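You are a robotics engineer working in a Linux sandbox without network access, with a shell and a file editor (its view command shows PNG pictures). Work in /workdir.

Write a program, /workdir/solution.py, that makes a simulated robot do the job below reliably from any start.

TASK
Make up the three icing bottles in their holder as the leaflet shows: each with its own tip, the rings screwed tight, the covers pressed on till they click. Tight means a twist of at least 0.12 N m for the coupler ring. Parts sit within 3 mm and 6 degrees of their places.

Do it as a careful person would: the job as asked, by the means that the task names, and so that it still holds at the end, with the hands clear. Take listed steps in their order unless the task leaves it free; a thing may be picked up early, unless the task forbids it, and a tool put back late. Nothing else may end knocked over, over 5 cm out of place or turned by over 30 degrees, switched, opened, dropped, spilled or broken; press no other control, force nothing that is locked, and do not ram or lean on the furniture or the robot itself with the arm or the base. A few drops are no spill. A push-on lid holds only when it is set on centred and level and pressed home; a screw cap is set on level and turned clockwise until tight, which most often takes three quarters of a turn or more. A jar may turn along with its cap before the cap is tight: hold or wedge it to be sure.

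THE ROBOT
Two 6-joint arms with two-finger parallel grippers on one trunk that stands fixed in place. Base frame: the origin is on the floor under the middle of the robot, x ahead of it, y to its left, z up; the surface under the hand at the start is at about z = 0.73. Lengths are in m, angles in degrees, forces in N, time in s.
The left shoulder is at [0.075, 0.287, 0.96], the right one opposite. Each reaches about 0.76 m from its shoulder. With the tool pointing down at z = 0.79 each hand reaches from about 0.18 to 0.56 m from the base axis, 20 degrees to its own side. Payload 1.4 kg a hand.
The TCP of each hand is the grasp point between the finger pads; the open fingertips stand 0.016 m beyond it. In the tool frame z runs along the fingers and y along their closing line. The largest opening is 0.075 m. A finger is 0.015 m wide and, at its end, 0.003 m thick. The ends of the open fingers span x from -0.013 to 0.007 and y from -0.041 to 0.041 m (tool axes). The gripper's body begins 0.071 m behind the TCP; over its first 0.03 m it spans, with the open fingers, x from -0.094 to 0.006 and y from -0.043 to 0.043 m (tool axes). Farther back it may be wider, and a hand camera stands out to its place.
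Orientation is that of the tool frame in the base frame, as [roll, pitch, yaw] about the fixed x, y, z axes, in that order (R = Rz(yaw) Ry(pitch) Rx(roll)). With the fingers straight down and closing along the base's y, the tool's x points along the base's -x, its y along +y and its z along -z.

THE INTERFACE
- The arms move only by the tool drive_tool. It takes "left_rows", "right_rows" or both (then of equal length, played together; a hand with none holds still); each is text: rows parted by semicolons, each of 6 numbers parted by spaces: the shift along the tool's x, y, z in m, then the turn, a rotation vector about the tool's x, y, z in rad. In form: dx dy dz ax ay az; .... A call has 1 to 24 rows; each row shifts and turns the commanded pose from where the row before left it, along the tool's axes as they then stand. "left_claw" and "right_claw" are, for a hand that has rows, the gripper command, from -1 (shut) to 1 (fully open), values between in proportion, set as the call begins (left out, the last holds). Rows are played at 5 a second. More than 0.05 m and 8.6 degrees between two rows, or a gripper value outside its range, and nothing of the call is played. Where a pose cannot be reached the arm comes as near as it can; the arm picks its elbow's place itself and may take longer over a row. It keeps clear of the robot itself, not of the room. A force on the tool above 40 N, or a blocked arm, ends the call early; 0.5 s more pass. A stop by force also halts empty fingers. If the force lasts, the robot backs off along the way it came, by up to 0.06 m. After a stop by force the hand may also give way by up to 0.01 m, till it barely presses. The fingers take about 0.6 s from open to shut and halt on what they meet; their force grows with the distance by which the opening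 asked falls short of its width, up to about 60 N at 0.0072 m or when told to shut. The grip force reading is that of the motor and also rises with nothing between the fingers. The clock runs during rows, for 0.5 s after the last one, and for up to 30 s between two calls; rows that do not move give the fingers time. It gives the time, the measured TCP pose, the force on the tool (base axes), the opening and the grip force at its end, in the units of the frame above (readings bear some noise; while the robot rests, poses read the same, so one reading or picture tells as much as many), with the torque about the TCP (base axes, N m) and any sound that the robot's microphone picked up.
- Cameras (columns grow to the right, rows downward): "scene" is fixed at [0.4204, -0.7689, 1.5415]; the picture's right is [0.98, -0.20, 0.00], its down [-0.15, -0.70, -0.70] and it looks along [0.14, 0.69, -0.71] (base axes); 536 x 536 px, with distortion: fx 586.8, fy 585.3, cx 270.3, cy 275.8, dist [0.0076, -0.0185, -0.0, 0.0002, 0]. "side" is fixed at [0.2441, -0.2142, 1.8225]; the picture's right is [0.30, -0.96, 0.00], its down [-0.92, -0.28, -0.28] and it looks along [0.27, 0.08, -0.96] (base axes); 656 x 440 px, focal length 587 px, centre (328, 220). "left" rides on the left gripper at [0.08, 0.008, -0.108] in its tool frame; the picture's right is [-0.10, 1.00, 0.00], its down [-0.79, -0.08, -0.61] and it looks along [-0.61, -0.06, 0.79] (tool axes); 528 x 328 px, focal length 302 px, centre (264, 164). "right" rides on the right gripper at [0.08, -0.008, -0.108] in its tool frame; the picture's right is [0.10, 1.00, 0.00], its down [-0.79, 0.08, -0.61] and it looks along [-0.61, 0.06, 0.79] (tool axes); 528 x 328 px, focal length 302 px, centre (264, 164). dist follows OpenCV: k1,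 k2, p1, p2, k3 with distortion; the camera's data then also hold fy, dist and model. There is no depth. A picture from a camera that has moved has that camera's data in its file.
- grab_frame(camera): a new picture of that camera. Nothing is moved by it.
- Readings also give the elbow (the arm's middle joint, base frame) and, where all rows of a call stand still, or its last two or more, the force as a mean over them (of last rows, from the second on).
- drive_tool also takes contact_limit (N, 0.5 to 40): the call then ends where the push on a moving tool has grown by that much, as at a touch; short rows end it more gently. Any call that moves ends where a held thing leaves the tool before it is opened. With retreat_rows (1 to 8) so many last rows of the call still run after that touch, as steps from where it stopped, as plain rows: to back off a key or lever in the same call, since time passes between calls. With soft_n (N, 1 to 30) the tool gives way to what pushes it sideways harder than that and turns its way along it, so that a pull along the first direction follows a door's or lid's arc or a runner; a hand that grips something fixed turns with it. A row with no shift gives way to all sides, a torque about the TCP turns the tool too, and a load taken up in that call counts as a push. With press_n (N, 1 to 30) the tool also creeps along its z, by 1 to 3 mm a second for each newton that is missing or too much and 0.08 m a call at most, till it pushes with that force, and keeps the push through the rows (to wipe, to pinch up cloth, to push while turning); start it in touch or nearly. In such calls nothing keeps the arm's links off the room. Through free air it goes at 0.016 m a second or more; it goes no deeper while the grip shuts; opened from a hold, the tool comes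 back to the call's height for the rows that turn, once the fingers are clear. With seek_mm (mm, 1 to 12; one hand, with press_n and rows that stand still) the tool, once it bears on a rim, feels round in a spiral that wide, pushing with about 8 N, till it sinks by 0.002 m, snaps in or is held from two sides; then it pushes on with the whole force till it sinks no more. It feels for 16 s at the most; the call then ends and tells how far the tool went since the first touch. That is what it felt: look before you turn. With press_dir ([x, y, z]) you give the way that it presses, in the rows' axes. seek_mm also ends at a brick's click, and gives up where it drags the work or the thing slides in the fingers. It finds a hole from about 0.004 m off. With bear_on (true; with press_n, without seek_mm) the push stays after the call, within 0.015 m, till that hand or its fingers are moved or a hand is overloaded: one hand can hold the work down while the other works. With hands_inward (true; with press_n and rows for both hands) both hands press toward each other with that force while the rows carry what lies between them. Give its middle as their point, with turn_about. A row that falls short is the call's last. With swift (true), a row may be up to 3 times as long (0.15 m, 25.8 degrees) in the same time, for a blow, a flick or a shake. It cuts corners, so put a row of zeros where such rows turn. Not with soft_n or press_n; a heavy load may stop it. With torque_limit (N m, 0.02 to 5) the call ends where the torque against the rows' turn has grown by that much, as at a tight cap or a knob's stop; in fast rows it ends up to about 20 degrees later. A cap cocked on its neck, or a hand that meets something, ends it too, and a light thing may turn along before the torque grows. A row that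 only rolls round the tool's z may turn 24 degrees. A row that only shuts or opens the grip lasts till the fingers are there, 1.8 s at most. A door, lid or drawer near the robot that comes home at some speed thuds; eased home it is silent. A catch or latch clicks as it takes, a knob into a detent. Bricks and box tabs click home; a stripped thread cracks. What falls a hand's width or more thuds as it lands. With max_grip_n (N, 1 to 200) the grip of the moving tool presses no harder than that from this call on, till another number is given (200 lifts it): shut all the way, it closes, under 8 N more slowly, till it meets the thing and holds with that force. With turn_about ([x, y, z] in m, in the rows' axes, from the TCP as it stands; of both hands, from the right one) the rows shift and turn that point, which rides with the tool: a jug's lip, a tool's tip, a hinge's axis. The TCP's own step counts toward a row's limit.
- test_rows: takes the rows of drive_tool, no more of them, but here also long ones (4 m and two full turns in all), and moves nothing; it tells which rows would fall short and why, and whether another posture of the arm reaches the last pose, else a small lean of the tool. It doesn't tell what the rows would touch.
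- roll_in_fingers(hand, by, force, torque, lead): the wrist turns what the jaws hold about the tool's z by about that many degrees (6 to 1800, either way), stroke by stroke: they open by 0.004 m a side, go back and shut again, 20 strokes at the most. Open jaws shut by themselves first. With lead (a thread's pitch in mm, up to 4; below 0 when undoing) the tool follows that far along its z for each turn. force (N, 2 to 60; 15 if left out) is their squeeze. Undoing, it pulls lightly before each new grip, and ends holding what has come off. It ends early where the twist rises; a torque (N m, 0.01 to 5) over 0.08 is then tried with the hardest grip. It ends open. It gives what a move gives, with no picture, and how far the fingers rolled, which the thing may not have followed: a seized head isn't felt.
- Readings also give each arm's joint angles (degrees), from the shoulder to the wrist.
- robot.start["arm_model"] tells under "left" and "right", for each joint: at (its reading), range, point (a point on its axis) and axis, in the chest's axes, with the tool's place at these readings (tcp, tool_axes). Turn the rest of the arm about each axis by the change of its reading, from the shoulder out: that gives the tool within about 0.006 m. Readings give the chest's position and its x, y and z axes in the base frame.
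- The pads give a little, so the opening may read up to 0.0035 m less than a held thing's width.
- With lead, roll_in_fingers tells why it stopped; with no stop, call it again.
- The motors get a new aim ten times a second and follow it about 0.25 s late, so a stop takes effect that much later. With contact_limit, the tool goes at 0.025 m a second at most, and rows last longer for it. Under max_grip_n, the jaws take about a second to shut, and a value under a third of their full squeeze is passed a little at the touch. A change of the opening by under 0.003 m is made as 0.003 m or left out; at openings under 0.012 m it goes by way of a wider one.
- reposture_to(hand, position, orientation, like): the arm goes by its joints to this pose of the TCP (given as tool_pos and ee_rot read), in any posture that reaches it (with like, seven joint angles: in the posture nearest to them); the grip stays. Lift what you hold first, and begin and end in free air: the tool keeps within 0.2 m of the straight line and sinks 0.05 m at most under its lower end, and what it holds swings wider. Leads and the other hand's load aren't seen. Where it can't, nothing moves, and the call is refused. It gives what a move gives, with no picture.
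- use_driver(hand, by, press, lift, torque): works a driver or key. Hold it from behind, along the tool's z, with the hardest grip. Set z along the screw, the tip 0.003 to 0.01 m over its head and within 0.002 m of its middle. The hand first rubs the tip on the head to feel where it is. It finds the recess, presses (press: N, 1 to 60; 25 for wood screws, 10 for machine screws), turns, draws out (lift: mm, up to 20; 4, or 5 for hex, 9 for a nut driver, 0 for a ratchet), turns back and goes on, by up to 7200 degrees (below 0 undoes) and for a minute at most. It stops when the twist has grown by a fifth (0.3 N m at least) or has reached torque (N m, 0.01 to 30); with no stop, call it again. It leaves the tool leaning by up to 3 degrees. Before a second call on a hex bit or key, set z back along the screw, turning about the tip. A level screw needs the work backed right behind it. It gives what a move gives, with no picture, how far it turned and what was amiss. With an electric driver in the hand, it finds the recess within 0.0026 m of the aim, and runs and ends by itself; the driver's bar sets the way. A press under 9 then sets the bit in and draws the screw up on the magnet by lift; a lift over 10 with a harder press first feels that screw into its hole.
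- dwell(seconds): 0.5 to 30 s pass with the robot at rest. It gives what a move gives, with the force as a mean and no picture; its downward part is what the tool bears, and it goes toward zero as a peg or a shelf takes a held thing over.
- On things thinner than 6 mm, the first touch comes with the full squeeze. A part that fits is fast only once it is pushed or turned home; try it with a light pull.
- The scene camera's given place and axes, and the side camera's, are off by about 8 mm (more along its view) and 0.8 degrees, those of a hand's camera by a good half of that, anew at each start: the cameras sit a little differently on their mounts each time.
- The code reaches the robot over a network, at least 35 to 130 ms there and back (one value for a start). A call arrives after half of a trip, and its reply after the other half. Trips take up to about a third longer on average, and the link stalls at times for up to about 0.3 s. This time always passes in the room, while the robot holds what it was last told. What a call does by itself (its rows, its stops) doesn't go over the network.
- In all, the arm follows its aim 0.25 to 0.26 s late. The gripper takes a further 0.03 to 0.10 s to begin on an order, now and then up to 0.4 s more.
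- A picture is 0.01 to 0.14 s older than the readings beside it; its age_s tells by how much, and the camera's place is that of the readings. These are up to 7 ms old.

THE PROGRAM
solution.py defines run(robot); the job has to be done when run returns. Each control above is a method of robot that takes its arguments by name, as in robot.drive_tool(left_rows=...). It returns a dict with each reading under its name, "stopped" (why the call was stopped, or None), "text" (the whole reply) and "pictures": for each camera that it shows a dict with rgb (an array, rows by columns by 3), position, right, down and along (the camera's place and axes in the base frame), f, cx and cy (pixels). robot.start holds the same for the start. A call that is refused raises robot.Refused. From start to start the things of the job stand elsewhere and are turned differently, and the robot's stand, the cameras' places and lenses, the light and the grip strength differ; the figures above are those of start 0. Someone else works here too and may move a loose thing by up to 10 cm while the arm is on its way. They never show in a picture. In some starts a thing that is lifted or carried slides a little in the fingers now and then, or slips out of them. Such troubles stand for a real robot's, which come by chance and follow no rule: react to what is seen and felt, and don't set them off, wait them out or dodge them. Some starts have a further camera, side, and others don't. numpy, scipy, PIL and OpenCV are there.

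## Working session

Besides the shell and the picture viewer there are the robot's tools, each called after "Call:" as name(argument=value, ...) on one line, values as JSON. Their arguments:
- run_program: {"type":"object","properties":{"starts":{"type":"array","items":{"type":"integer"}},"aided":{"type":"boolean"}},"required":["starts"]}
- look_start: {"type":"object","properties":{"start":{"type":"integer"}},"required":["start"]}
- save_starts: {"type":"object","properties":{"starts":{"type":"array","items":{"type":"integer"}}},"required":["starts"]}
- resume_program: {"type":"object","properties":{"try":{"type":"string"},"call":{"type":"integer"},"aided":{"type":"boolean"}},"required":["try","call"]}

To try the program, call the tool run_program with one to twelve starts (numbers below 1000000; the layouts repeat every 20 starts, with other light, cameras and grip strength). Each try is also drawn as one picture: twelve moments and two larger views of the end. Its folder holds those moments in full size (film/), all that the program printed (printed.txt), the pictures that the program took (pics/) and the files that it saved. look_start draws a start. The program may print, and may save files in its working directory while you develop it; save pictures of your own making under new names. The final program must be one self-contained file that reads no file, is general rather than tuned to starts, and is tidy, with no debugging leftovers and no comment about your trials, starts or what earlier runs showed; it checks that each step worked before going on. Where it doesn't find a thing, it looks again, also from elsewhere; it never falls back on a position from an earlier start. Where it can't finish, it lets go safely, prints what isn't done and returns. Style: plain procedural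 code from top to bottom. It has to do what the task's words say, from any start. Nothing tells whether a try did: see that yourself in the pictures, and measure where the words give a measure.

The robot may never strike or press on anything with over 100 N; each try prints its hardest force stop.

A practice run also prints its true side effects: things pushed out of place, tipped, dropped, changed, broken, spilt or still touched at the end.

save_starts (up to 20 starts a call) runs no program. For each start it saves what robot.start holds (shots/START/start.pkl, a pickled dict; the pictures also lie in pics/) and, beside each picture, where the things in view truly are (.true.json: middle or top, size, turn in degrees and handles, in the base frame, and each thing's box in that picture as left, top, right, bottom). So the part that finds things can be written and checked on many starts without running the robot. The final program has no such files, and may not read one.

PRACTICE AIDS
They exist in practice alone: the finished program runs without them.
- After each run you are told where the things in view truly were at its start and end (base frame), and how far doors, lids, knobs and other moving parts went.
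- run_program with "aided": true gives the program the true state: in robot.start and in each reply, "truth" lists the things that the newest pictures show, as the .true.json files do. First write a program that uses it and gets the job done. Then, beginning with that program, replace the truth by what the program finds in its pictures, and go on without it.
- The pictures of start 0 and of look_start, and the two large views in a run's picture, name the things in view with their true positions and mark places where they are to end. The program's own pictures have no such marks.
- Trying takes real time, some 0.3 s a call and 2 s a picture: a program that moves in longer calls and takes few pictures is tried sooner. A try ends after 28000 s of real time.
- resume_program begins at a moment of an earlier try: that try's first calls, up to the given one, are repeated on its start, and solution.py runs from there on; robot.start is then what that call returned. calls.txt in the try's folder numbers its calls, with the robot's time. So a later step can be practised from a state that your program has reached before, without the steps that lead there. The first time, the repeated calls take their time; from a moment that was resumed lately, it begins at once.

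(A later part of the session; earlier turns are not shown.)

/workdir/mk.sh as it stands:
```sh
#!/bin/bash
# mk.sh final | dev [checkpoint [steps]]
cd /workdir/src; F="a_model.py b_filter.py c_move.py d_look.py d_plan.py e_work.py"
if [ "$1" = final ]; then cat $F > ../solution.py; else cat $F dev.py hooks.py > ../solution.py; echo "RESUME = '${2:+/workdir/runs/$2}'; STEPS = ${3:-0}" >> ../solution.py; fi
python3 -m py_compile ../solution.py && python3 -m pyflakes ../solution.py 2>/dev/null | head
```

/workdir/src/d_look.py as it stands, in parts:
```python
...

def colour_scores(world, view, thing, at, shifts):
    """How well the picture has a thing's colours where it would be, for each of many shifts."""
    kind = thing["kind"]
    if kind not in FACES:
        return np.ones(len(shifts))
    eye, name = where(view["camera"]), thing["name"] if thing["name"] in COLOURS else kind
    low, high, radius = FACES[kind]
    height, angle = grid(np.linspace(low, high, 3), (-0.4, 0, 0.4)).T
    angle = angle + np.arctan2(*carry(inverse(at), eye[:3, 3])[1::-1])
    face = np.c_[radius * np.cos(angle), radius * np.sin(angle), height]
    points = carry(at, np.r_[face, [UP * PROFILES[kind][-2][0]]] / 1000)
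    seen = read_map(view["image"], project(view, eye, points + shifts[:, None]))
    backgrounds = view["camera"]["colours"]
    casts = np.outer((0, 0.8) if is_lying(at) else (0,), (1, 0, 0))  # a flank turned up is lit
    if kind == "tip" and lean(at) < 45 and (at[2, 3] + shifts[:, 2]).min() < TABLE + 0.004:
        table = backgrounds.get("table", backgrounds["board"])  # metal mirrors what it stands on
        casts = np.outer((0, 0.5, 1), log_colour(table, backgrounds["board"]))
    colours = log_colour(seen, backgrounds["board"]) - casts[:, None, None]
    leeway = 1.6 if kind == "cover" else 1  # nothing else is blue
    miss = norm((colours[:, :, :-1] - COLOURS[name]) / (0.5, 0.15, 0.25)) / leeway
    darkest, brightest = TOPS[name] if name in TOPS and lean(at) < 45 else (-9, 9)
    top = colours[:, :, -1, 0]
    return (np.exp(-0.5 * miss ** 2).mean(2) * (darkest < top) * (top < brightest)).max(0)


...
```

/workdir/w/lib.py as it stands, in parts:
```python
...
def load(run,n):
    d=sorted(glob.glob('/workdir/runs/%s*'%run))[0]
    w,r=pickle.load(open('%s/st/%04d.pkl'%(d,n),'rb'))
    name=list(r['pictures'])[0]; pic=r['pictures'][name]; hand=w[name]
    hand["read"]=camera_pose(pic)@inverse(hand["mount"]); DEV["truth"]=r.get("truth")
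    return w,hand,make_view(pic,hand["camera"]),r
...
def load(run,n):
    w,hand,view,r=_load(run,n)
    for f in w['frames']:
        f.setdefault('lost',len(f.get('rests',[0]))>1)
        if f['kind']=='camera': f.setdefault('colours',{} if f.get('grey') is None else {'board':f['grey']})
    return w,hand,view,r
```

```bash
cd /workdir; ./mk.sh final; cp -r src old/src_057; cp solution.py old/solution_057.py; wc -l solution.py; awk 'length>100' solution.py; grep -n -i -E "trial|start [0-9]|run [0-9]|debug|pickle|open\(|truth|print\(" solution.py; python3 - <<'EOF'
import ast,builtins,collections
src=open('/workdir/solution.py').read(); t=ast.parse(src)
loads=collections.Counter(n.id for n in ast.walk(t) if isinstance(n,ast.Name) and isinstance(n.ctx,ast.Load))
top=set()
for n in t.body:
    if isinstance(n,(ast.FunctionDef,ast.ClassDef)): top.add(n.name)
    elif isinstance(n,ast.Assign):
        for x in n.targets:
            top|={y.id for y in ast.walk(x) if isinstance(y,ast.Name)}
    elif isinstance(n,(ast.Import,ast.ImportFrom)): top|={(a.asname or a.name) for a in n.names}
print("unused top:",[x for x in top if not loads[x]])
for f in t.body:
    if isinstance(f,ast.FunctionDef):
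        st={n.id for n in ast.walk(f) if isinstance(n,ast.Name) and isinstance(n.ctx,ast.Store)}|{a.arg for a in ast.walk(f) if isinstance(a,ast.arg)}
        ld={n.id for n in ast.walk(f) if isinstance(n,ast.Name) and isinstance(n.ctx,ast.Load)}
        if st-ld-{'_'}: print(f.name,"unused",st-ld-{'_'})
        und=ld-st-top-set(dir(builtins))-{h.name for h in ast.walk(f) if isinstance(h,ast.ExceptHandler)}
        if und: print(f.name,"undefined",und)
        if st&top: print(f.name,"shadows",st&top)
EOF
```

```text
1689 solution.py
1681:        print("Stopped:", trouble)
1684:        print("Not done:", "the whole job" if parts is None else ", ".join(left) or "nothing")
1689:            print("The hands are not clear:", trouble)
unused top: ['run']
colour_scores unused {'world'}
```

```bash
cd /workdir; sed -i 's/colour_scores(world, view/colour_scores(view/' src/d_look.py; grep -n colour_scores src/[a-e]_*.py; ./mk.sh final; rm -r old/src_057; cp -r src old/src_057; cp solution.py old/solution_057.py; md5sum solution.py
```

```text
src/d_look.py:61:def colour_scores(view, thing, at, shifts):
src/d_look.py:99:            colour = colour_scores(view, thing, at, shifts)
src/d_look.py:135:        share *= min(1, 1.6 * colour_scores(view, thing, where(thing), np.zeros((1, 3)))[0])
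src/d_look.py:154:    colour = colour_scores(view, thing, where(thing), np.zeros((1, 3)))[0]
456097cb51daeeebd8ff88a6465ec364  solution.py
```

Call:
run_program(starts=[512,513,514,515,516,517,518,519,600,601,602,603], aided=false)

```text
start 512: the program ran to its end; ended at 1799 s after 1009 calls; force stops 0; side effects: none; picture: runs/057_start512/film.png
truly, at the start (base frame, m): marble bottle holder middle [0.532, 0.035, 0.761], turned -90.0 degrees; pink icing bottle middle [0.582, 0.335, 0.793], turned -84.0 degrees; gold piping tip middle [0.597, -0.15, 0.759], turned -90.0 degrees; green icing bottle middle [0.542, 0.235, 0.793], turned -99.0 degrees; silver piping tip middle [0.447, -0.15, 0.759], turned -90.0 degrees; yellow icing bottle middle [0.472, 0.335, 0.793], turned -76.0 degrees; black piping tip middle [0.522, -0.15, 0.759], turned -90.0 degrees; coupler ring middle [0.447, -0.22, 0.746], turned 180.0 degrees; tip cover middle [0.447, -0.285, 0.748], turned 180.0 degrees; coupler ring middle [0.522, -0.22, 0.746], turned 180.0 degrees; tip cover middle [0.522, -0.285, 0.748], turned 180.0 degrees; coupler ring middle [0.597, -0.22, 0.746], turned 180.0 degrees; tip cover middle [0.597, -0.285, 0.748], turned 180.0 degrees; bottle board middle [0.522, 0.035, 0.734], turned -90.0 degrees
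truly, at the end (base frame, m): marble bottle holder middle [0.532, 0.035, 0.761], turned -90.0 degrees; pink icing bottle middle [0.533, 0.117, 0.802], turned -91.0 degrees; gold piping tip middle [0.532, 0.117, 0.868], turned -85.0 degrees; green icing bottle middle [0.533, 0.034, 0.802], turned -91.0 degrees; silver piping tip middle [0.533, 0.034, 0.868], turned -61.0 degrees; yellow icing bottle middle [0.533, -0.047, 0.802], turned -90.0 degrees; black piping tip middle [0.534, -0.048, 0.868], turned -83.0 degrees; coupler ring middle [0.533, 0.117, 0.844], turned -148.0 degrees; tip cover middle [0.532, 0.117, 0.885], turned -135.0 degrees; coupler ring middle [0.533, 0.034, 0.844], turned -159.0 degrees; tip cover middle [0.533, 0.034, 0.885], turned -145.0 degrees; coupler ring middle [0.533, -0.047, 0.844], turned -169.0 degrees; tip cover middle [0.534, -0.048, 0.885], turned -162.0 degrees; bottle board middle [0.522, 0.035, 0.734], turned -90.0 degrees

start 513: the program ran to its end; ended at 1775 s after 946 calls; force stops 0; side effects: none; picture: runs/057_start513/film.png
truly, at the start (base frame, m): marble bottle holder middle [0.532, 0.035, 0.761], turned -90.0 degrees; pink icing bottle middle [0.582, 0.335, 0.793], turned -84.0 degrees; gold piping tip middle [0.597, -0.15, 0.759], turned -90.0 degrees; green icing bottle middle [0.542, 0.235, 0.793], turned -99.0 degrees; silver piping tip middle [0.447, -0.15, 0.759], turned -90.0 degrees; yellow icing bottle middle [0.472, 0.335, 0.793], turned -76.0 degrees; black piping tip middle [0.522, -0.15, 0.759], turned -90.0 degrees; coupler ring middle [0.447, -0.22, 0.746], turned 180.0 degrees; tip cover middle [0.447, -0.285, 0.748], turned 180.0 degrees; coupler ring middle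 [0.522, -0.22, 0.746], turned 180.0 degrees; tip cover middle [0.522, -0.285, 0.748], turned 180.0 degrees; coupler ring middle [0.597, -0.22, 0.746], turned 180.0 degrees; tip cover middle [0.597, -0.285, 0.748], turned 180.0 degrees; bottle board middle [0.522, 0.035, 0.734], turned -90.0 degrees
truly, at the end (base frame, m): marble bottle holder middle [0.532, 0.035, 0.761], turned -90.0 degrees; pink icing bottle middle [0.533, 0.117, 0.802], turned -89.0 degrees; gold piping tip middle [0.533, 0.116, 0.868], turned -78.0 degrees; green icing bottle middle [0.532, 0.035, 0.802], turned -90.0 degrees; silver piping tip middle [0.532, 0.034, 0.868], turned -155.0 degrees; yellow icing bottle middle [0.532, -0.048, 0.802], turned -91.0 degrees; black piping tip middle [0.532, -0.048, 0.868], turned -89.0 degrees; coupler ring middle [0.533, 0.117, 0.844], turned -148.0 degrees; tip cover middle [0.533, 0.116, 0.885], turned -136.0 degrees; coupler ring middle [0.532, 0.035, 0.844], turned -163.0 degrees; tip cover middle [0.532, 0.034, 0.885], turned -146.0 degrees; coupler ring middle [0.532, -0.048, 0.844], turned -142.0 degrees; tip cover middle [0.532, -0.048, 0.885], turned -161.0 degrees; bottle board middle [0.522, 0.035, 0.734], turned -90.0 degrees

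start 514: the program ran to its end; ended at 1805 s after 1012 calls; force stops 0; side effects: none; picture: runs/057_start514/film.png
truly, at the start (base frame, m): marble bottle holder middle [0.532, 0.035, 0.761], turned -90.0 degrees; pink icing bottle middle [0.582, 0.335, 0.793], turned -84.0 degrees; gold piping tip middle [0.597, -0.15, 0.759], turned -90.0 degrees; green icing bottle middle [0.542, 0.235, 0.793], turned -99.0 degrees; silver piping tip middle [0.447, -0.15, 0.759], turned -90.0 degrees; yellow icing bottle middle [0.472, 0.335, 0.793], turned -76.0 degrees; black piping tip middle [0.522, -0.15, 0.759], turned -90.0 degrees; coupler ring middle [0.447, -0.22, 0.746], turned 180.0 degrees; tip cover middle [0.447, -0.285, 0.748], turned 180.0 degrees; coupler ring middle [0.522, -0.22, 0.746], turned 180.0 degrees; tip cover middle [0.522, -0.285, 0.748], turned 180.0 degrees; coupler ring middle [0.597, -0.22, 0.746], turned 180.0 degrees; tip cover middle [0.597, -0.285, 0.748], turned 180.0 degrees
truly, at the end (base frame, m): marble bottle holder middle [0.532, 0.035, 0.761], turned -90.0 degrees; pink icing bottle middle [0.533, 0.116, 0.802], turned -91.0 degrees; gold piping tip middle [0.533, 0.117, 0.868], turned -70.0 degrees; green icing bottle middle [0.533, 0.034, 0.802], turned -91.0 degrees; silver piping tip middle [0.532, 0.034, 0.868], turned -90.0 degrees; yellow icing bottle middle [0.532, -0.048, 0.802], turned -91.0 degrees; black piping tip middle [0.532, -0.049, 0.868], turned -82.0 degrees; coupler ring middle [0.533, 0.116, 0.844], turned -116.0 degrees; tip cover middle [0.533, 0.117, 0.885], turned -136.0 degrees; coupler ring middle [0.533, 0.034, 0.844], turned -170.0 degrees; tip cover middle [0.532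, 0.034, 0.885], turned -149.0 degrees; coupler ring middle [0.532, -0.048, 0.844], turned -171.0 degrees; tip cover middle [0.532, -0.049, 0.885], turned -166.0 degrees; bottle board middle [0.522, 0.035, 0.734], turned -90.0 degrees

start 515: the program ran to its end; ended at 1777 s after 976 calls; force stops 0; side effects: none; picture: runs/057_start515/film.png
truly, at the start (base frame, m): marble bottle holder middle [0.532, 0.035, 0.761], turned -90.0 degrees; pink icing bottle middle [0.582, 0.335, 0.793], turned -84.0 degrees; gold piping tip middle [0.597, -0.15, 0.759], turned -90.0 degrees; green icing bottle middle [0.542, 0.235, 0.793], turned -99.0 degrees; silver piping tip middle [0.447, -0.15, 0.759], turned -90.0 degrees; yellow icing bottle middle [0.472, 0.335, 0.793], turned -76.0 degrees; black piping tip middle [0.522, -0.15, 0.759], turned -90.0 degrees; coupler ring middle [0.447, -0.22, 0.746], turned 180.0 degrees; tip cover middle [0.447, -0.285, 0.748], turned 180.0 degrees; coupler ring middle [0.522, -0.22, 0.746], turned 180.0 degrees; tip cover middle [0.522, -0.285, 0.748], turned 180.0 degrees; coupler ring middle [0.597, -0.22, 0.746], turned 180.0 degrees; tip cover middle [0.597, -0.285, 0.748], turned 180.0 degrees; bottle board middle [0.522, 0.035, 0.734], turned -90.0 degrees
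truly, at the end (base frame, m): marble bottle holder middle [0.532, 0.035, 0.761], turned -90.0 degrees; pink icing bottle middle [0.533, 0.116, 0.802], turned -90.0 degrees; gold piping tip middle [0.533, 0.116, 0.868], turned -96.0 degrees; green icing bottle middle [0.532, 0.034, 0.802], turned -90.0 degrees; silver piping tip middle [0.532, 0.034, 0.868], turned -50.0 degrees; yellow icing bottle middle [0.532, -0.048, 0.802], turned -91.0 degrees; black piping tip middle [0.531, -0.049, 0.868], turned -83.0 degrees; coupler ring middle [0.533, 0.116, 0.844], turned -150.0 degrees; tip cover middle [0.533, 0.116, 0.885], turned -141.0 degrees; coupler ring middle [0.532, 0.034, 0.844], turned -169.0 degrees; tip cover middle [0.532, 0.034, 0.885], turned -149.0 degrees; coupler ring middle [0.532, -0.048, 0.844], turned -170.0 degrees; tip cover middle [0.531, -0.049, 0.885], turned -161.0 degrees; bottle board middle [0.522, 0.035, 0.734], turned -90.0 degrees

start 516: the program ran to its end; ended at 1765 s after 890 calls; force stops 0; side effects: none; picture: runs/057_start516/film.png
truly, at the start (base frame, m): marble bottle holder middle [0.532, 0.035, 0.761], turned -90.0 degrees; pink icing bottle middle [0.582, 0.335, 0.793], turned -84.0 degrees; gold piping tip middle [0.597, -0.15, 0.759], turned -90.0 degrees; green icing bottle middle [0.542, 0.235, 0.793], turned -99.0 degrees; silver piping tip middle [0.447, -0.15, 0.759], turned -90.0 degrees; yellow icing bottle middle [0.472, 0.335, 0.793], turned -76.0 degrees; black piping tip middle [0.522, -0.15, 0.759], turned -90.0 degrees; coupler ring middle [0.447, -0.22, 0.746], turned 180.0 degrees; tip cover middle [0.447, -0.285, 0.748], turned 180.0 degrees; coupler ring middle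 [0.522, -0.22, 0.746], turned 180.0 degrees; tip cover middle [0.522, -0.285, 0.748], turned 180.0 degrees; coupler ring middle [0.597, -0.22, 0.746], turned 180.0 degrees; tip cover middle [0.597, -0.285, 0.748], turned 180.0 degrees; bottle board middle [0.522, 0.035, 0.734], turned -90.0 degrees
truly, at the end (base frame, m): marble bottle holder middle [0.532, 0.035, 0.761], turned -90.0 degrees; pink icing bottle middle [0.533, 0.116, 0.802], turned -91.0 degrees; gold piping tip middle [0.532, 0.116, 0.868], turned -97.0 degrees; green icing bottle middle [0.532, 0.034, 0.802], turned -91.0 degrees; silver piping tip middle [0.531, 0.034, 0.868], turned -85.0 degrees; yellow icing bottle middle [0.53, -0.047, 0.802], turned -90.0 degrees; black piping tip middle [0.53, -0.046, 0.868], turned -82.0 degrees; coupler ring middle [0.533, 0.116, 0.844], turned -151.0 degrees; tip cover middle [0.532, 0.116, 0.885], turned -138.0 degrees; coupler ring middle [0.532, 0.034, 0.844], turned -168.0 degrees; tip cover middle [0.531, 0.034, 0.885], turned -150.0 degrees; coupler ring middle [0.53, -0.047, 0.844], turned -169.0 degrees; tip cover middle [0.53, -0.046, 0.885], turned -159.0 degrees; bottle board middle [0.522, 0.035, 0.734], turned -90.0 degrees

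start 517: the program ran to its end; ended at 1771 s after 946 calls; force stops 0; side effects: none; picture: runs/057_start517/film.png
truly, at the start (base frame, m): marble bottle holder middle [0.532, 0.035, 0.761], turned -90.0 degrees; pink icing bottle middle [0.582, 0.335, 0.793], turned -84.0 degrees; gold piping tip middle [0.597, -0.15, 0.759], turned -90.0 degrees; green icing bottle middle [0.542, 0.235, 0.793], turned -99.0 degrees; silver piping tip middle [0.447, -0.15, 0.759], turned -90.0 degrees; yellow icing bottle middle [0.472, 0.335, 0.793], turned -76.0 degrees; black piping tip middle [0.522, -0.15, 0.759], turned -90.0 degrees; coupler ring middle [0.447, -0.22, 0.746], turned 180.0 degrees; tip cover middle [0.447, -0.285, 0.748], turned 180.0 degrees; coupler ring middle [0.522, -0.22, 0.746], turned 180.0 degrees; tip cover middle [0.522, -0.285, 0.748], turned 180.0 degrees; coupler ring middle [0.597, -0.22, 0.746], turned 180.0 degrees; tip cover middle [0.597, -0.285, 0.748], turned 180.0 degrees; bottle board middle [0.522, 0.035, 0.734], turned -90.0 degrees
truly, at the end (base frame, m): marble bottle holder middle [0.532, 0.035, 0.761], turned -90.0 degrees; pink icing bottle middle [0.533, 0.116, 0.802], turned -91.0 degrees; gold piping tip middle [0.532, 0.116, 0.868], turned -83.0 degrees; green icing bottle middle [0.531, 0.034, 0.802], turned -92.0 degrees; silver piping tip middle [0.531, 0.034, 0.868], turned -91.0 degrees; yellow icing bottle middle [0.531, -0.047, 0.802], turned -92.0 degrees; black piping tip middle [0.53, -0.047, 0.868], turned -80.0 degrees; coupler ring middle [0.533, 0.116, 0.844], turned -150.0 degrees; tip cover middle [0.532, 0.116, 0.885], turned -140.0 degrees; coupler ring middle [0.531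, 0.034, 0.844], turned -171.0 degrees; tip cover middle [0.531, 0.034, 0.885], turned -150.0 degrees; coupler ring middle [0.531, -0.047, 0.844], turned -173.0 degrees; tip cover middle [0.53, -0.047, 0.885], turned -158.0 degrees; bottle board middle [0.522, 0.035, 0.734], turned -90.0 degrees

start 518: the program ran to its end; ended at 1788 s after 993 calls; force stops 0; side effects: none; picture: runs/057_start518/film.png
truly, at the start (base frame, m): marble bottle holder middle [0.532, 0.035, 0.761], turned -90.0 degrees; pink icing bottle middle [0.582, 0.335, 0.793], turned -84.0 degrees; gold piping tip middle [0.597, -0.15, 0.759], turned -90.0 degrees; green icing bottle middle [0.542, 0.235, 0.793], turned -99.0 degrees; silver piping tip middle [0.447, -0.15, 0.759], turned -90.0 degrees; yellow icing bottle middle [0.472, 0.335, 0.793], turned -76.0 degrees; black piping tip middle [0.522, -0.15, 0.759], turned -90.0 degrees; coupler ring middle [0.447, -0.22, 0.746], turned 180.0 degrees; tip cover middle [0.447, -0.285, 0.748], turned 180.0 degrees; coupler ring middle [0.522, -0.22, 0.746], turned 180.0 degrees; tip cover middle [0.522, -0.285, 0.748], turned 180.0 degrees; coupler ring middle [0.597, -0.22, 0.746], turned 180.0 degrees; tip cover middle [0.597, -0.285, 0.748], turned 180.0 degrees; bottle board middle [0.522, 0.035, 0.734], turned -90.0 degrees
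truly, at the end (base frame, m): marble bottle holder middle [0.532, 0.035, 0.761], turned -90.0 degrees; pink icing bottle middle [0.533, 0.116, 0.802], turned -92.0 degrees; gold piping tip middle [0.533, 0.117, 0.868], turned -66.0 degrees; green icing bottle middle [0.533, 0.035, 0.802], turned -91.0 degrees; silver piping tip middle [0.532, 0.035, 0.868], turned -81.0 degrees; yellow icing bottle middle [0.531, -0.048, 0.802], turned -91.0 degrees; black piping tip middle [0.531, -0.048, 0.868], turned -80.0 degrees; coupler ring middle [0.533, 0.116, 0.844], turned -116.0 degrees; tip cover middle [0.533, 0.117, 0.885], turned -140.0 degrees; coupler ring middle [0.533, 0.035, 0.844], turned -165.0 degrees; tip cover middle [0.532, 0.035, 0.885], turned -150.0 degrees; coupler ring middle [0.531, -0.048, 0.844], turned -168.0 degrees; tip cover middle [0.531, -0.048, 0.885], turned -161.0 degrees; bottle board middle [0.522, 0.035, 0.734], turned -90.0 degrees

start 519: the program ran to its end; ended at 1790 s after 995 calls; force stops 0; side effects: none; picture: runs/057_start519/film.png
truly, at the start (base frame, m): marble bottle holder middle [0.532, 0.035, 0.761], turned -90.0 degrees; pink icing bottle middle [0.582, 0.335, 0.793], turned -84.0 degrees; gold piping tip middle [0.597, -0.15, 0.759], turned -90.0 degrees; green icing bottle middle [0.542, 0.235, 0.793], turned -99.0 degrees; silver piping tip middle [0.447, -0.15, 0.759], turned -90.0 degrees; yellow icing bottle middle [0.472, 0.335, 0.793], turned -76.0 degrees; black piping tip middle [0.522, -0.15, 0.759], turned -90.0 degrees; coupler ring middle [0.447, -0.22, 0.746], turned 180.0 degrees; tip cover middle [0.447, -0.285, 0.748], turned 180.0 degrees; coupler ring middle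 [0.522, -0.22, 0.746], turned 180.0 degrees; tip cover middle [0.522, -0.285, 0.748], turned 180.0 degrees; coupler ring middle [0.597, -0.22, 0.746], turned 180.0 degrees; tip cover middle [0.597, -0.285, 0.748], turned 180.0 degrees; bottle board middle [0.522, 0.035, 0.734], turned -90.0 degrees
truly, at the end (base frame, m): marble bottle holder middle [0.532, 0.035, 0.761], turned -90.0 degrees; pink icing bottle middle [0.533, 0.117, 0.802], turned -92.0 degrees; gold piping tip middle [0.533, 0.117, 0.868], turned -79.0 degrees; green icing bottle middle [0.533, 0.036, 0.802], turned -91.0 degrees; silver piping tip middle [0.532, 0.036, 0.868], turned -87.0 degrees; yellow icing bottle middle [0.533, -0.046, 0.802], turned -90.0 degrees; black piping tip middle [0.533, -0.046, 0.868], turned -91.0 degrees; coupler ring middle [0.533, 0.117, 0.844], turned -148.0 degrees; tip cover middle [0.533, 0.117, 0.885], turned -149.0 degrees; coupler ring middle [0.533, 0.036, 0.844], turned -167.0 degrees; tip cover middle [0.532, 0.036, 0.885], turned -140.0 degrees; coupler ring middle [0.533, -0.046, 0.844], turned -165.0 degrees; tip cover middle [0.533, -0.046, 0.885], turned -161.0 degrees; bottle board middle [0.522, 0.035, 0.734], turned -90.0 degrees

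start 600: the program ran to its end; ended at 1760 s after 948 calls; force stops 0; side effects: none; picture: runs/057_start600/film.png
truly, at the start (base frame, m): marble bottle holder middle [0.532, 0.035, 0.761], turned -90.0 degrees; pink icing bottle middle [0.582, 0.335, 0.793], turned -84.0 degrees; gold piping tip middle [0.597, -0.15, 0.759], turned -90.0 degrees; green icing bottle middle [0.542, 0.235, 0.793], turned -99.0 degrees; silver piping tip middle [0.447, -0.15, 0.759], turned -90.0 degrees; yellow icing bottle middle [0.472, 0.335, 0.793], turned -76.0 degrees; black piping tip middle [0.522, -0.15, 0.759], turned -90.0 degrees; coupler ring middle [0.447, -0.22, 0.746], turned 180.0 degrees; tip cover middle [0.447, -0.285, 0.748], turned 180.0 degrees; coupler ring middle [0.522, -0.22, 0.746], turned 180.0 degrees; tip cover middle [0.522, -0.285, 0.748], turned 180.0 degrees; coupler ring middle [0.597, -0.22, 0.746], turned 180.0 degrees; tip cover middle [0.597, -0.285, 0.748], turned 180.0 degrees
truly, at the end (base frame, m): marble bottle holder middle [0.532, 0.034, 0.761], turned -90.0 degrees; pink icing bottle middle [0.533, 0.116, 0.802], turned -90.0 degrees; gold piping tip middle [0.532, 0.115, 0.868], turned -70.0 degrees; green icing bottle middle [0.533, 0.033, 0.802], turned -90.0 degrees; silver piping tip middle [0.533, 0.033, 0.868], turned -80.0 degrees; yellow icing bottle middle [0.533, -0.048, 0.802], turned -91.0 degrees; black piping tip middle [0.533, -0.048, 0.868], turned -86.0 degrees; coupler ring middle [0.533, 0.116, 0.844], turned -149.0 degrees; tip cover middle [0.532, 0.115, 0.885], turned -138.0 degrees; coupler ring middle [0.533, 0.033, 0.844], turned -169.0 degrees; tip cover middle [0.533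, 0.033, 0.885], turned -146.0 degrees; coupler ring middle [0.533, -0.048, 0.844], turned -161.0 degrees; tip cover middle [0.533, -0.048, 0.885], turned -161.0 degrees

start 601: the program ran to its end; ended at 1914 s after 1015 calls; force stops 0; side effects: none; picture: runs/057_start601/film.png
truly, at the start (base frame, m): marble bottle holder middle [0.532, 0.035, 0.761], turned -90.0 degrees; pink icing bottle middle [0.582, 0.335, 0.793], turned -84.0 degrees; gold piping tip middle [0.597, -0.15, 0.759], turned -90.0 degrees; green icing bottle middle [0.542, 0.235, 0.793], turned -99.0 degrees; silver piping tip middle [0.447, -0.15, 0.759], turned -90.0 degrees; yellow icing bottle middle [0.472, 0.335, 0.793], turned -76.0 degrees; black piping tip middle [0.522, -0.15, 0.759], turned -90.0 degrees; coupler ring middle [0.447, -0.22, 0.746], turned 180.0 degrees; tip cover middle [0.447, -0.285, 0.748], turned 180.0 degrees; coupler ring middle [0.522, -0.22, 0.746], turned 180.0 degrees; tip cover middle [0.522, -0.285, 0.748], turned 180.0 degrees; coupler ring middle [0.597, -0.22, 0.746], turned 180.0 degrees; tip cover middle [0.597, -0.285, 0.748], turned 180.0 degrees; bottle board middle [0.522, 0.035, 0.734], turned -90.0 degrees
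truly, at the end (base frame, m): marble bottle holder middle [0.532, 0.035, 0.761], turned -90.0 degrees; pink icing bottle middle [0.533, 0.116, 0.802], turned -91.0 degrees; gold piping tip middle [0.533, 0.117, 0.868], turned -82.0 degrees; green icing bottle middle [0.533, 0.034, 0.802], turned -91.0 degrees; silver piping tip middle [0.532, 0.035, 0.868], turned -18.0 degrees; yellow icing bottle middle [0.531, -0.048, 0.802], turned -91.0 degrees; black piping tip middle [0.531, -0.047, 0.868], turned -92.0 degrees; coupler ring middle [0.533, 0.116, 0.844], turned -151.0 degrees; tip cover middle [0.533, 0.117, 0.885], turned -140.0 degrees; coupler ring middle [0.533, 0.034, 0.844], turned -171.0 degrees; tip cover middle [0.532, 0.035, 0.885], turned -150.0 degrees; coupler ring middle [0.531, -0.048, 0.844], turned -170.0 degrees; tip cover middle [0.531, -0.047, 0.885], turned -161.0 degrees; bottle board middle [0.522, 0.035, 0.734], turned -90.0 degrees

start 602: the program ran to its end; ended at 1749 s after 956 calls; force stops 0; side effects: none; picture: runs/057_start602/film.png
truly, at the start (base frame, m): marble bottle holder middle [0.532, 0.035, 0.761], turned -90.0 degrees; pink icing bottle middle [0.582, 0.335, 0.793], turned -84.0 degrees; gold piping tip middle [0.597, -0.15, 0.759], turned -90.0 degrees; green icing bottle middle [0.542, 0.235, 0.793], turned -99.0 degrees; silver piping tip middle [0.447, -0.15, 0.759], turned -90.0 degrees; yellow icing bottle middle [0.472, 0.335, 0.793], turned -76.0 degrees; black piping tip middle [0.522, -0.15, 0.759], turned -90.0 degrees; coupler ring middle [0.447, -0.22, 0.746], turned 180.0 degrees; tip cover middle [0.447, -0.285, 0.748], turned 180.0 degrees; coupler ring middle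 [0.522, -0.22, 0.746], turned 180.0 degrees; tip cover middle [0.522, -0.285, 0.748], turned 180.0 degrees; coupler ring middle [0.597, -0.22, 0.746], turned 180.0 degrees; tip cover middle [0.597, -0.285, 0.748], turned 180.0 degrees; bottle board middle [0.522, 0.035, 0.734], turned -90.0 degrees
truly, at the end (base frame, m): marble bottle holder middle [0.532, 0.035, 0.761], turned -90.0 degrees; pink icing bottle middle [0.533, 0.117, 0.802], turned -92.0 degrees; gold piping tip middle [0.534, 0.118, 0.868], turned -74.0 degrees; green icing bottle middle [0.532, 0.035, 0.802], turned -92.0 degrees; silver piping tip middle [0.531, 0.035, 0.868], turned -91.0 degrees; yellow icing bottle middle [0.533, -0.048, 0.802], turned -92.0 degrees; black piping tip middle [0.532, -0.048, 0.868], turned -77.0 degrees; coupler ring middle [0.533, 0.117, 0.844], turned -152.0 degrees; tip cover middle [0.534, 0.118, 0.885], turned -140.0 degrees; coupler ring middle [0.532, 0.035, 0.844], turned -172.0 degrees; tip cover middle [0.531, 0.035, 0.885], turned -151.0 degrees; coupler ring middle [0.533, -0.048, 0.844], turned -171.0 degrees; tip cover middle [0.532, -0.048, 0.885], turned -161.0 degrees; bottle board middle [0.522, 0.035, 0.734], turned -90.0 degrees

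start 603: the program ran to its end; ended at 1786 s after 985 calls; force stops 0; side effects: none; picture: runs/057_start603/film.png
truly, at the start (base frame, m): marble bottle holder middle [0.532, 0.035, 0.761], turned -90.0 degrees; pink icing bottle middle [0.582, 0.335, 0.793], turned -84.0 degrees; gold piping tip middle [0.597, -0.15, 0.759], turned -90.0 degrees; green icing bottle middle [0.542, 0.235, 0.793], turned -99.0 degrees; silver piping tip middle [0.447, -0.15, 0.759], turned -90.0 degrees; yellow icing bottle middle [0.472, 0.335, 0.793], turned -76.0 degrees; black piping tip middle [0.522, -0.15, 0.759], turned -90.0 degrees; coupler ring middle [0.447, -0.22, 0.746], turned 180.0 degrees; tip cover middle [0.447, -0.285, 0.748], turned 180.0 degrees; coupler ring middle [0.522, -0.22, 0.746], turned 180.0 degrees; tip cover middle [0.522, -0.285, 0.748], turned 180.0 degrees; coupler ring middle [0.597, -0.22, 0.746], turned 180.0 degrees; tip cover middle [0.597, -0.285, 0.748], turned 180.0 degrees
truly, at the end (base frame, m): marble bottle holder middle [0.532, 0.035, 0.761], turned -90.0 degrees; pink icing bottle middle [0.533, 0.116, 0.802], turned -90.0 degrees; gold piping tip middle [0.533, 0.117, 0.868], turned -71.0 degrees; green icing bottle middle [0.533, 0.034, 0.802], turned -90.0 degrees; silver piping tip middle [0.533, 0.034, 0.868], turned -82.0 degrees; yellow icing bottle middle [0.532, -0.047, 0.802], turned -90.0 degrees; black piping tip middle [0.533, -0.046, 0.868], turned -89.0 degrees; coupler ring middle [0.533, 0.116, 0.844], turned -149.0 degrees; tip cover middle [0.533, 0.117, 0.885], turned -139.0 degrees; coupler ring middle [0.533, 0.034, 0.844], turned -169.0 degrees; tip cover middle [0.533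, 0.034, 0.885], turned -145.0 degrees; coupler ring middle [0.532, -0.047, 0.844], turned -170.0 degrees; tip cover middle [0.533, -0.046, 0.885], turned -160.0 degrees; bottle board middle [0.522, 0.035, 0.734], turned -90.0 degrees
```

```bash
cd /workdir; for d in runs/057_*; do echo "$d printed=$(wc -c < $d/printed.txt) files=$(ls $d | tr '\n' ' ')"; done; head -5 runs/057_start601/printed.txt; head -3 runs/057_start601/calls.txt; cut -d' ' -f4- runs/057_start601/calls.txt | sort | uniq -c; ls runs/057_start601/pics | head -5; ls runs/057_start601/pics | wc -l; ls runs/057_start601/film
```

```text
runs/057_start512 printed=0 files=calls.txt film film.png pics printed.txt solution.py 
runs/057_start513 printed=0 files=calls.txt film film.png pics printed.txt solution.py 
runs/057_start514 printed=0 files=calls.txt film film.png pics printed.txt solution.py 
runs/057_start515 printed=0 files=calls.txt film film.png pics printed.txt solution.py 
runs/057_start516 printed=0 files=calls.txt film film.png pics printed.txt solution.py 
runs/057_start517 printed=0 files=calls.txt film film.png pics printed.txt solution.py 
runs/057_start518 printed=0 files=calls.txt film film.png pics printed.txt solution.py 
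runs/057_start519 printed=0 files=calls.txt film film.png pics printed.txt solution.py 
runs/057_start600 printed=0 files=calls.txt film film.png pics printed.txt solution.py 
runs/057_start601 printed=0 files=calls.txt film film.png pics printed.txt solution.py 
runs/057_start602 printed=0 files=calls.txt film film.png pics printed.txt solution.py 
runs/057_start603 printed=0 files=calls.txt film film.png pics printed.txt solution.py 
1 3.9 s drive_tool
2 4.9 s drive_tool
3 5.0 s grab_frame
    823 drive_tool
      1 dwell
    191 grab_frame
000_left.json
000_left.png
000_right.json
000_right.png
000_scene.json
390
00_0s.png
01_74s.png
02_119s.png
03_196s.png
04_305s.png
05_476s.png
06_656s.png
07_903s.png
08_1111s.png
09_1371s.png
10_1605s.png
11_1914s.png
```

View /workdir/runs/057_start601/film.png

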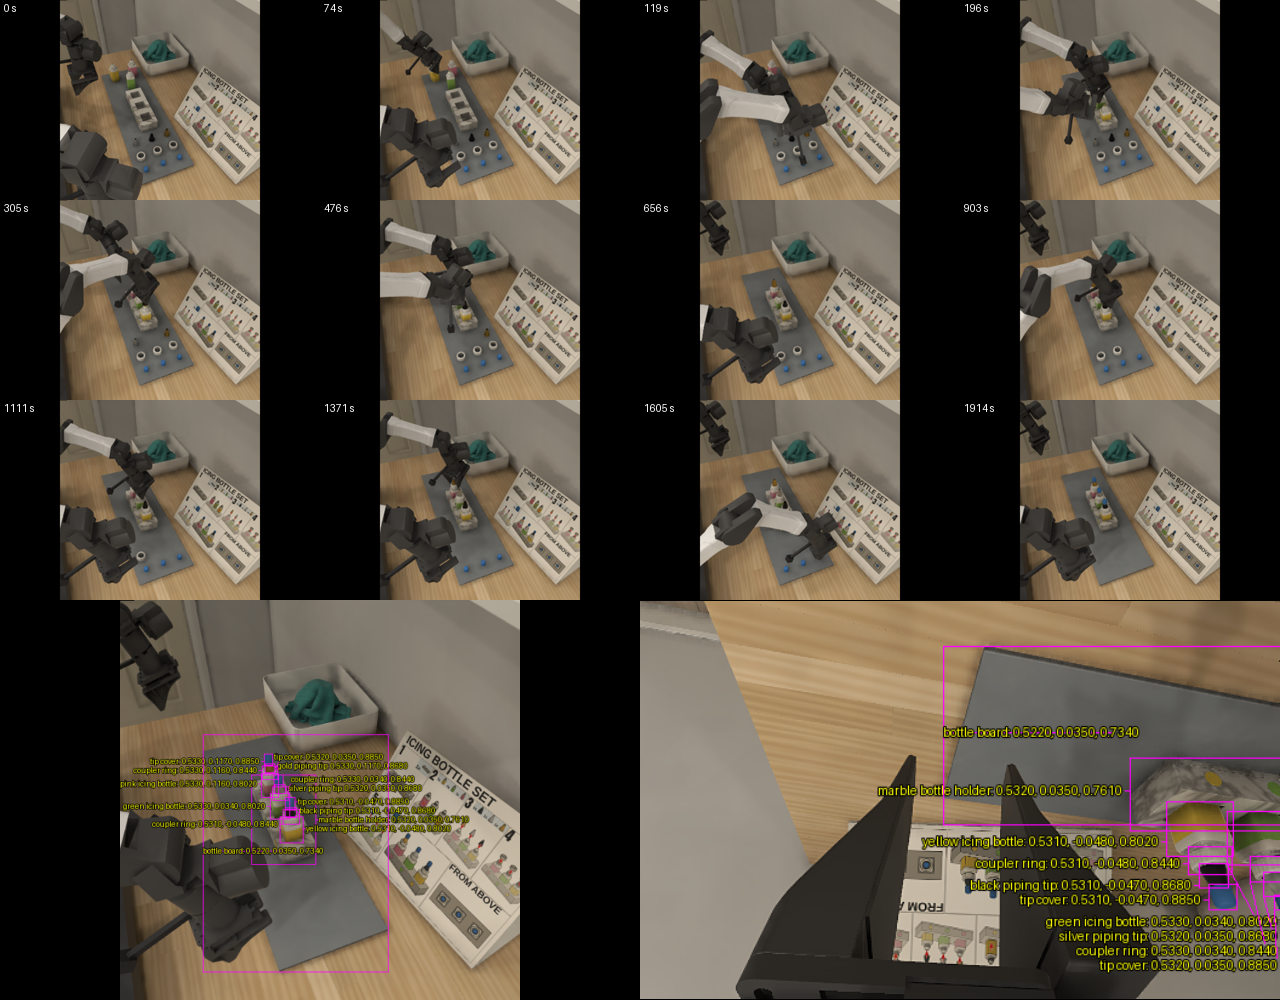

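```bash
cd /workdir; cat w/pp.py; cat runs/057_start601/pics/$(ls runs/057_start601/pics | grep json | sed -n 30p) | head -c 900; echo; python3 - <<'EOF'
import glob,json,os
for d in sorted(glob.glob('/workdir/runs/057_*')):
    L=[l.split() for l in open(d+'/calls.txt')]
    print(d[-3:],'calls',len(L),'pics',sum(l[3]=='grab_frame' for l in L),'dwell at',[l[0] for l in L if l[3]=='dwell'])
EOF
```

```text
import sys,glob,cv2,numpy as np
# pp.py run cols scale calls... : pictures from pics/ by call number
d=sorted(glob.glob('/workdir/runs/%s*'%sys.argv[1]))[0]; cols=int(sys.argv[2]); s=float(sys.argv[3]); ims=[]
grabs=[int(l.split()[0]) for l in open(d+'/calls.txt') if 'grab' in l]
files=sorted((f for f in glob.glob(d+'/pics/*.png') if not f.split('/')[-1].startswith('000')),key=lambda f:int(f.split('/')[-1].split('_')[0]))
for n in sys.argv[4:]:
    f=files[grabs.index(int(n))]
    im=cv2.resize(cv2.imread(f)[::-1,::-1],None,fx=s,fy=s,interpolation=cv2.INTER_CUBIC)
    cv2.putText(im,n+' '+f.split('/')[-1],(5,18),0,0.6,(0,255,255),1); ims.append(im)
while len(ims)%cols: ims.append(0*ims[0])
cv2.imwrite('/workdir/w/m.png',np.vstack([np.hstack(ims[i:i+cols]) for i in range(0,len(ims),cols)]))
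{"position": [0.4493, 0.2849, 0.9859], "right": [0.9525, 0.2806, 0.1182], "down": [-0.0951, -0.0948, 0.9909], "along": [0.2893, -0.9551, -0.0636], "f": 301.9, "cx": 264.0, "cy": 164.0, "age_s": 0.035}
512 calls 1009 pics 187 dwell at ['432']
513 calls 946 pics 186 dwell at []
514 calls 1012 pics 188 dwell at []
515 calls 976 pics 185 dwell at []
516 calls 890 pics 182 dwell at []
517 calls 946 pics 185 dwell at ['429', '769']
518 calls 993 pics 194 dwell at []
519 calls 995 pics 190 dwell at ['648', '811']
600 calls 948 pics 185 dwell at ['884']
601 calls 1015 pics 191 dwell at ['500']
602 calls 956 pics 185 dwell at ['424', '613']
603 calls 985 pics 182 dwell at []
```

```bash
cd /workdir; python3 - <<'EOF'
import glob,json,os
def seq(d):
    L=[l.split() for l in open(d+'/calls.txt')]
    grabs=[(int(l[0]),float(l[1])) for l in L if l[3]=='grab_frame']
    files=sorted((f for f in glob.glob(d+'/pics/*.json') if not f.split('/')[-1].startswith('000')),key=lambda f:int(f.split('/')[-1].split('_')[0]))
    return [(n,t,f.split('_')[-1][0],json.load(open(f))['position']) for (n,t),f in zip(grabs,files)]
for r in ('601','518'):
    print(r)
    print('; '.join('%d/%ds%s(%.2f %.2f %.2f)'%(n,t,c,*p) for n,t,c,p in seq('/workdir/runs/057_start'+r) if 230<t<700))
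EOF
```

```text
601
132/232sl(0.42 0.12 0.94); 135/239sl(0.42 0.12 0.93); 136/240sr(0.35 -0.12 0.90); 152/256sl(0.42 0.12 0.88); 153/256sr(0.35 -0.12 0.90); 157/262sl(0.41 0.12 0.92); 158/262sr(0.35 -0.12 0.90); 163/279sr(0.40 -0.18 0.88); 165/282sr(0.40 -0.18 0.83); 172/292sr(0.40 -0.18 0.84); 174/299sr(0.42 -0.10 0.96); 177/306sr(0.42 -0.10 0.95); 178/307sl(0.45 0.20 0.96); 199/325sr(0.42 -0.10 0.93); 200/326sl(0.45 0.20 0.96); 204/332sr(0.40 -0.10 0.97); 205/332sl(0.45 0.20 0.96); 210/351sl(0.37 -0.05 0.87); 212/353sl(0.37 -0.06 0.83); 219/364sl(0.37 -0.06 0.83); 225/380sr(0.21 -0.10 1.05); 227/403sr(0.23 -0.12 1.04); 229/423sl(0.41 0.16 0.86); 234/441sl(0.34 -0.05 0.88); 236/444sl(0.35 -0.05 0.84); 243/453sl(0.35 -0.05 0.84); 246/461sl(0.43 0.10 0.96); 249/468sl(0.43 0.10 0.96); 250/469sr(0.43 -0.22 0.95); 260/479sl(0.43 0.10 0.94); 261/479sr(0.43 -0.22 0.95); 265/484sl(0.42 0.10 0.97); 266/486sr(0.43 -0.22 0.95); 271/503sr(0.46 -0.19 0.83); 273/505sr(0.47 -0.19 0.79); 280/515sr(0.46 -0.19 0.79); 283/525sr(0.42 0.04 0.91); 286/532sr(0.42 0.04 0.91); 287/532sl(0.38 0.33 0.96); 317/559sr(0.41 0.04 0.89); 318/560sl(0.38 0.33 0.96); 322/566sr(0.40 0.02 0.92); 323/566sl(0.38 0.33 0.96); 328/584sr(0.48 -0.25 0.87); 330/586sr(0.48 -0.25 0.83); 344/601sr(0.48 -0.25 0.84); 346/608sr(0.42 -0.10 0.98); 348/614sr(0.42 -0.10 0.98); 349/615sl(0.45 0.20 0.99); 351/617sr(0.42 -0.10 0.98); 352/618sl(0.45 0.20 0.99); 374/639sr(0.42 -0.10 0.93); 375/640sl(0.45 0.20 0.99); 379/646sr(0.41 -0.11 0.96); 380/646sl(0.45 0.20 0.99); 385/663sr(0.52 -0.20 0.97); 387/665sr(0.52 -0.18 0.93); 397/685sr(0.52 -0.17 0.93)
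518
154/243sl(0.42 0.13 0.89); 155/244sr(0.35 -0.12 0.91); 159/249sl(0.41 0.13 0.92); 160/249sr(0.35 -0.12 0.91); 165/266sr(0.41 -0.18 0.88); 167/269sr(0.41 -0.18 0.84); 175/279sr(0.40 -0.18 0.84); 177/286sr(0.42 -0.10 0.96); 180/293sr(0.42 -0.10 0.96); 181/293sl(0.45 0.21 0.95); 198/307sr(0.42 -0.10 0.93); 199/308sl(0.45 0.21 0.95); 203/313sr(0.40 -0.11 0.97); 204/313sl(0.45 0.21 0.95); 209/331sl(0.36 -0.06 0.87); 211/334sl(0.36 -0.06 0.83); 219/344sl(0.36 -0.06 0.83); 222/353sl(0.43 0.11 0.95); 225/360sl(0.43 0.11 0.95); 226/361sr(0.43 -0.21 0.96); 240/373sl(0.43 0.11 0.93); 241/373sr(0.43 -0.21 0.96); 245/378sl(0.41 0.12 0.96); 246/379sr(0.43 -0.21 0.96); 251/397sr(0.46 -0.19 0.83); 253/400sr(0.46 -0.18 0.79); 260/409sr(0.46 -0.18 0.79); 263/420sr(0.42 0.04 0.92); 266/427sr(0.41 0.04 0.91); 267/427sl(0.44 0.37 0.95); 281/439sr(0.41 0.04 0.89); 282/440sl(0.44 0.37 0.95); 286/445sr(0.39 0.02 0.92); 287/445sl(0.44 0.37 0.95); 292/462sr(0.48 -0.25 0.87); 294/464sr(0.48 -0.25 0.83); 301/473sr(0.48 -0.25 0.84); 304/480sr(0.42 -0.10 0.99); 306/486sr(0.42 -0.10 0.99); 307/487sl(0.44 0.21 0.98); 309/489sr(0.42 -0.10 0.98); 310/489sl(0.44 0.21 0.98); 330/508sr(0.42 -0.10 0.93); 331/509sl(0.44 0.21 0.98); 335/514sr(0.40 -0.11 0.97); 336/514sl(0.44 0.21 0.98); 341/530sr(0.50 -0.19 0.97); 343/533sr(0.51 -0.17 0.93); 350/549sr(0.51 -0.17 0.93); 357/566sr(0.51 -0.17 0.93); 364/583sr(0.51 -0.17 0.93); 372/601sr(0.51 -0.17 0.93); 379/617sr(0.51 -0.17 0.93); 387/636sr(0.51 -0.17 0.93); 394/653sr(0.51 -0.17 0.93); 401/669sr(0.51 -0.17 0.93); 409/689sr(0.51 -0.17 0.93)
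```

```bash
cd /workdir; sed -n 217,230p runs/057_start601/calls.txt | tr '\n' ';'; python3 w/pp.py 057_start601 3 0.9 212 219 225 227 229 234 236 243 246; python3 - <<'EOF'
import glob,json,os
def seq(d):
    L=[l.split() for l in open(d+'/calls.txt')]
    grabs=[(int(l[0]),float(l[1])) for l in L if l[3]=='grab_frame']
    files=sorted((f for f in glob.glob(d+'/pics/*.json') if not f.split('/')[-1].startswith('000')),key=lambda f:int(f.split('/')[-1].split('_')[0]))
    return [(n,t,f.split('_')[-1][0],json.load(open(f))['position']) for (n,t),f in zip(grabs,files)]
print()
for d in sorted(glob.glob('/workdir/runs/057_*')):
    s=seq(d)
    print(d[-3:],'lookout-height pictures after the survey:',[(n,c) for n,t,c,p in s if n>30 and p[2]>0.99 and p[0]<0.36], 'low (grip) pictures:',sum(p[2]<0.85 for n,t,c,p in s if n>30))
EOF
```

```text
217 361.9 s drive_tool;218 364.0 s drive_tool;219 364.1 s grab_frame;220 367.1 s drive_tool;221 368.3 s drive_tool;222 370.3 s drive_tool;223 376.2 s drive_tool;224 380.6 s drive_tool;225 380.7 s grab_frame;226 402.9 s drive_tool;227 403.0 s grab_frame;228 423.3 s drive_tool;229 423.4 s grab_frame;230 428.9 s drive_tool;
512 lookout-height pictures after the survey: [] low (grip) pictures: 24
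513 lookout-height pictures after the survey: [(212, 'r')] low (grip) pictures: 24
514 lookout-height pictures after the survey: [] low (grip) pictures: 27
515 lookout-height pictures after the survey: [] low (grip) pictures: 24
516 lookout-height pictures after the survey: [] low (grip) pictures: 23
517 lookout-height pictures after the survey: [] low (grip) pictures: 24
518 lookout-height pictures after the survey: [(471, 'r'), (472, 'l')] low (grip) pictures: 26
519 lookout-height pictures after the survey: [] low (grip) pictures: 25
600 lookout-height pictures after the survey: [] low (grip) pictures: 24
601 lookout-height pictures after the survey: [(225, 'r'), (227, 'r')] low (grip) pictures: 26
602 lookout-height pictures after the survey: [] low (grip) pictures: 25
603 lookout-height pictures after the survey: [] low (grip) pictures: 25
```

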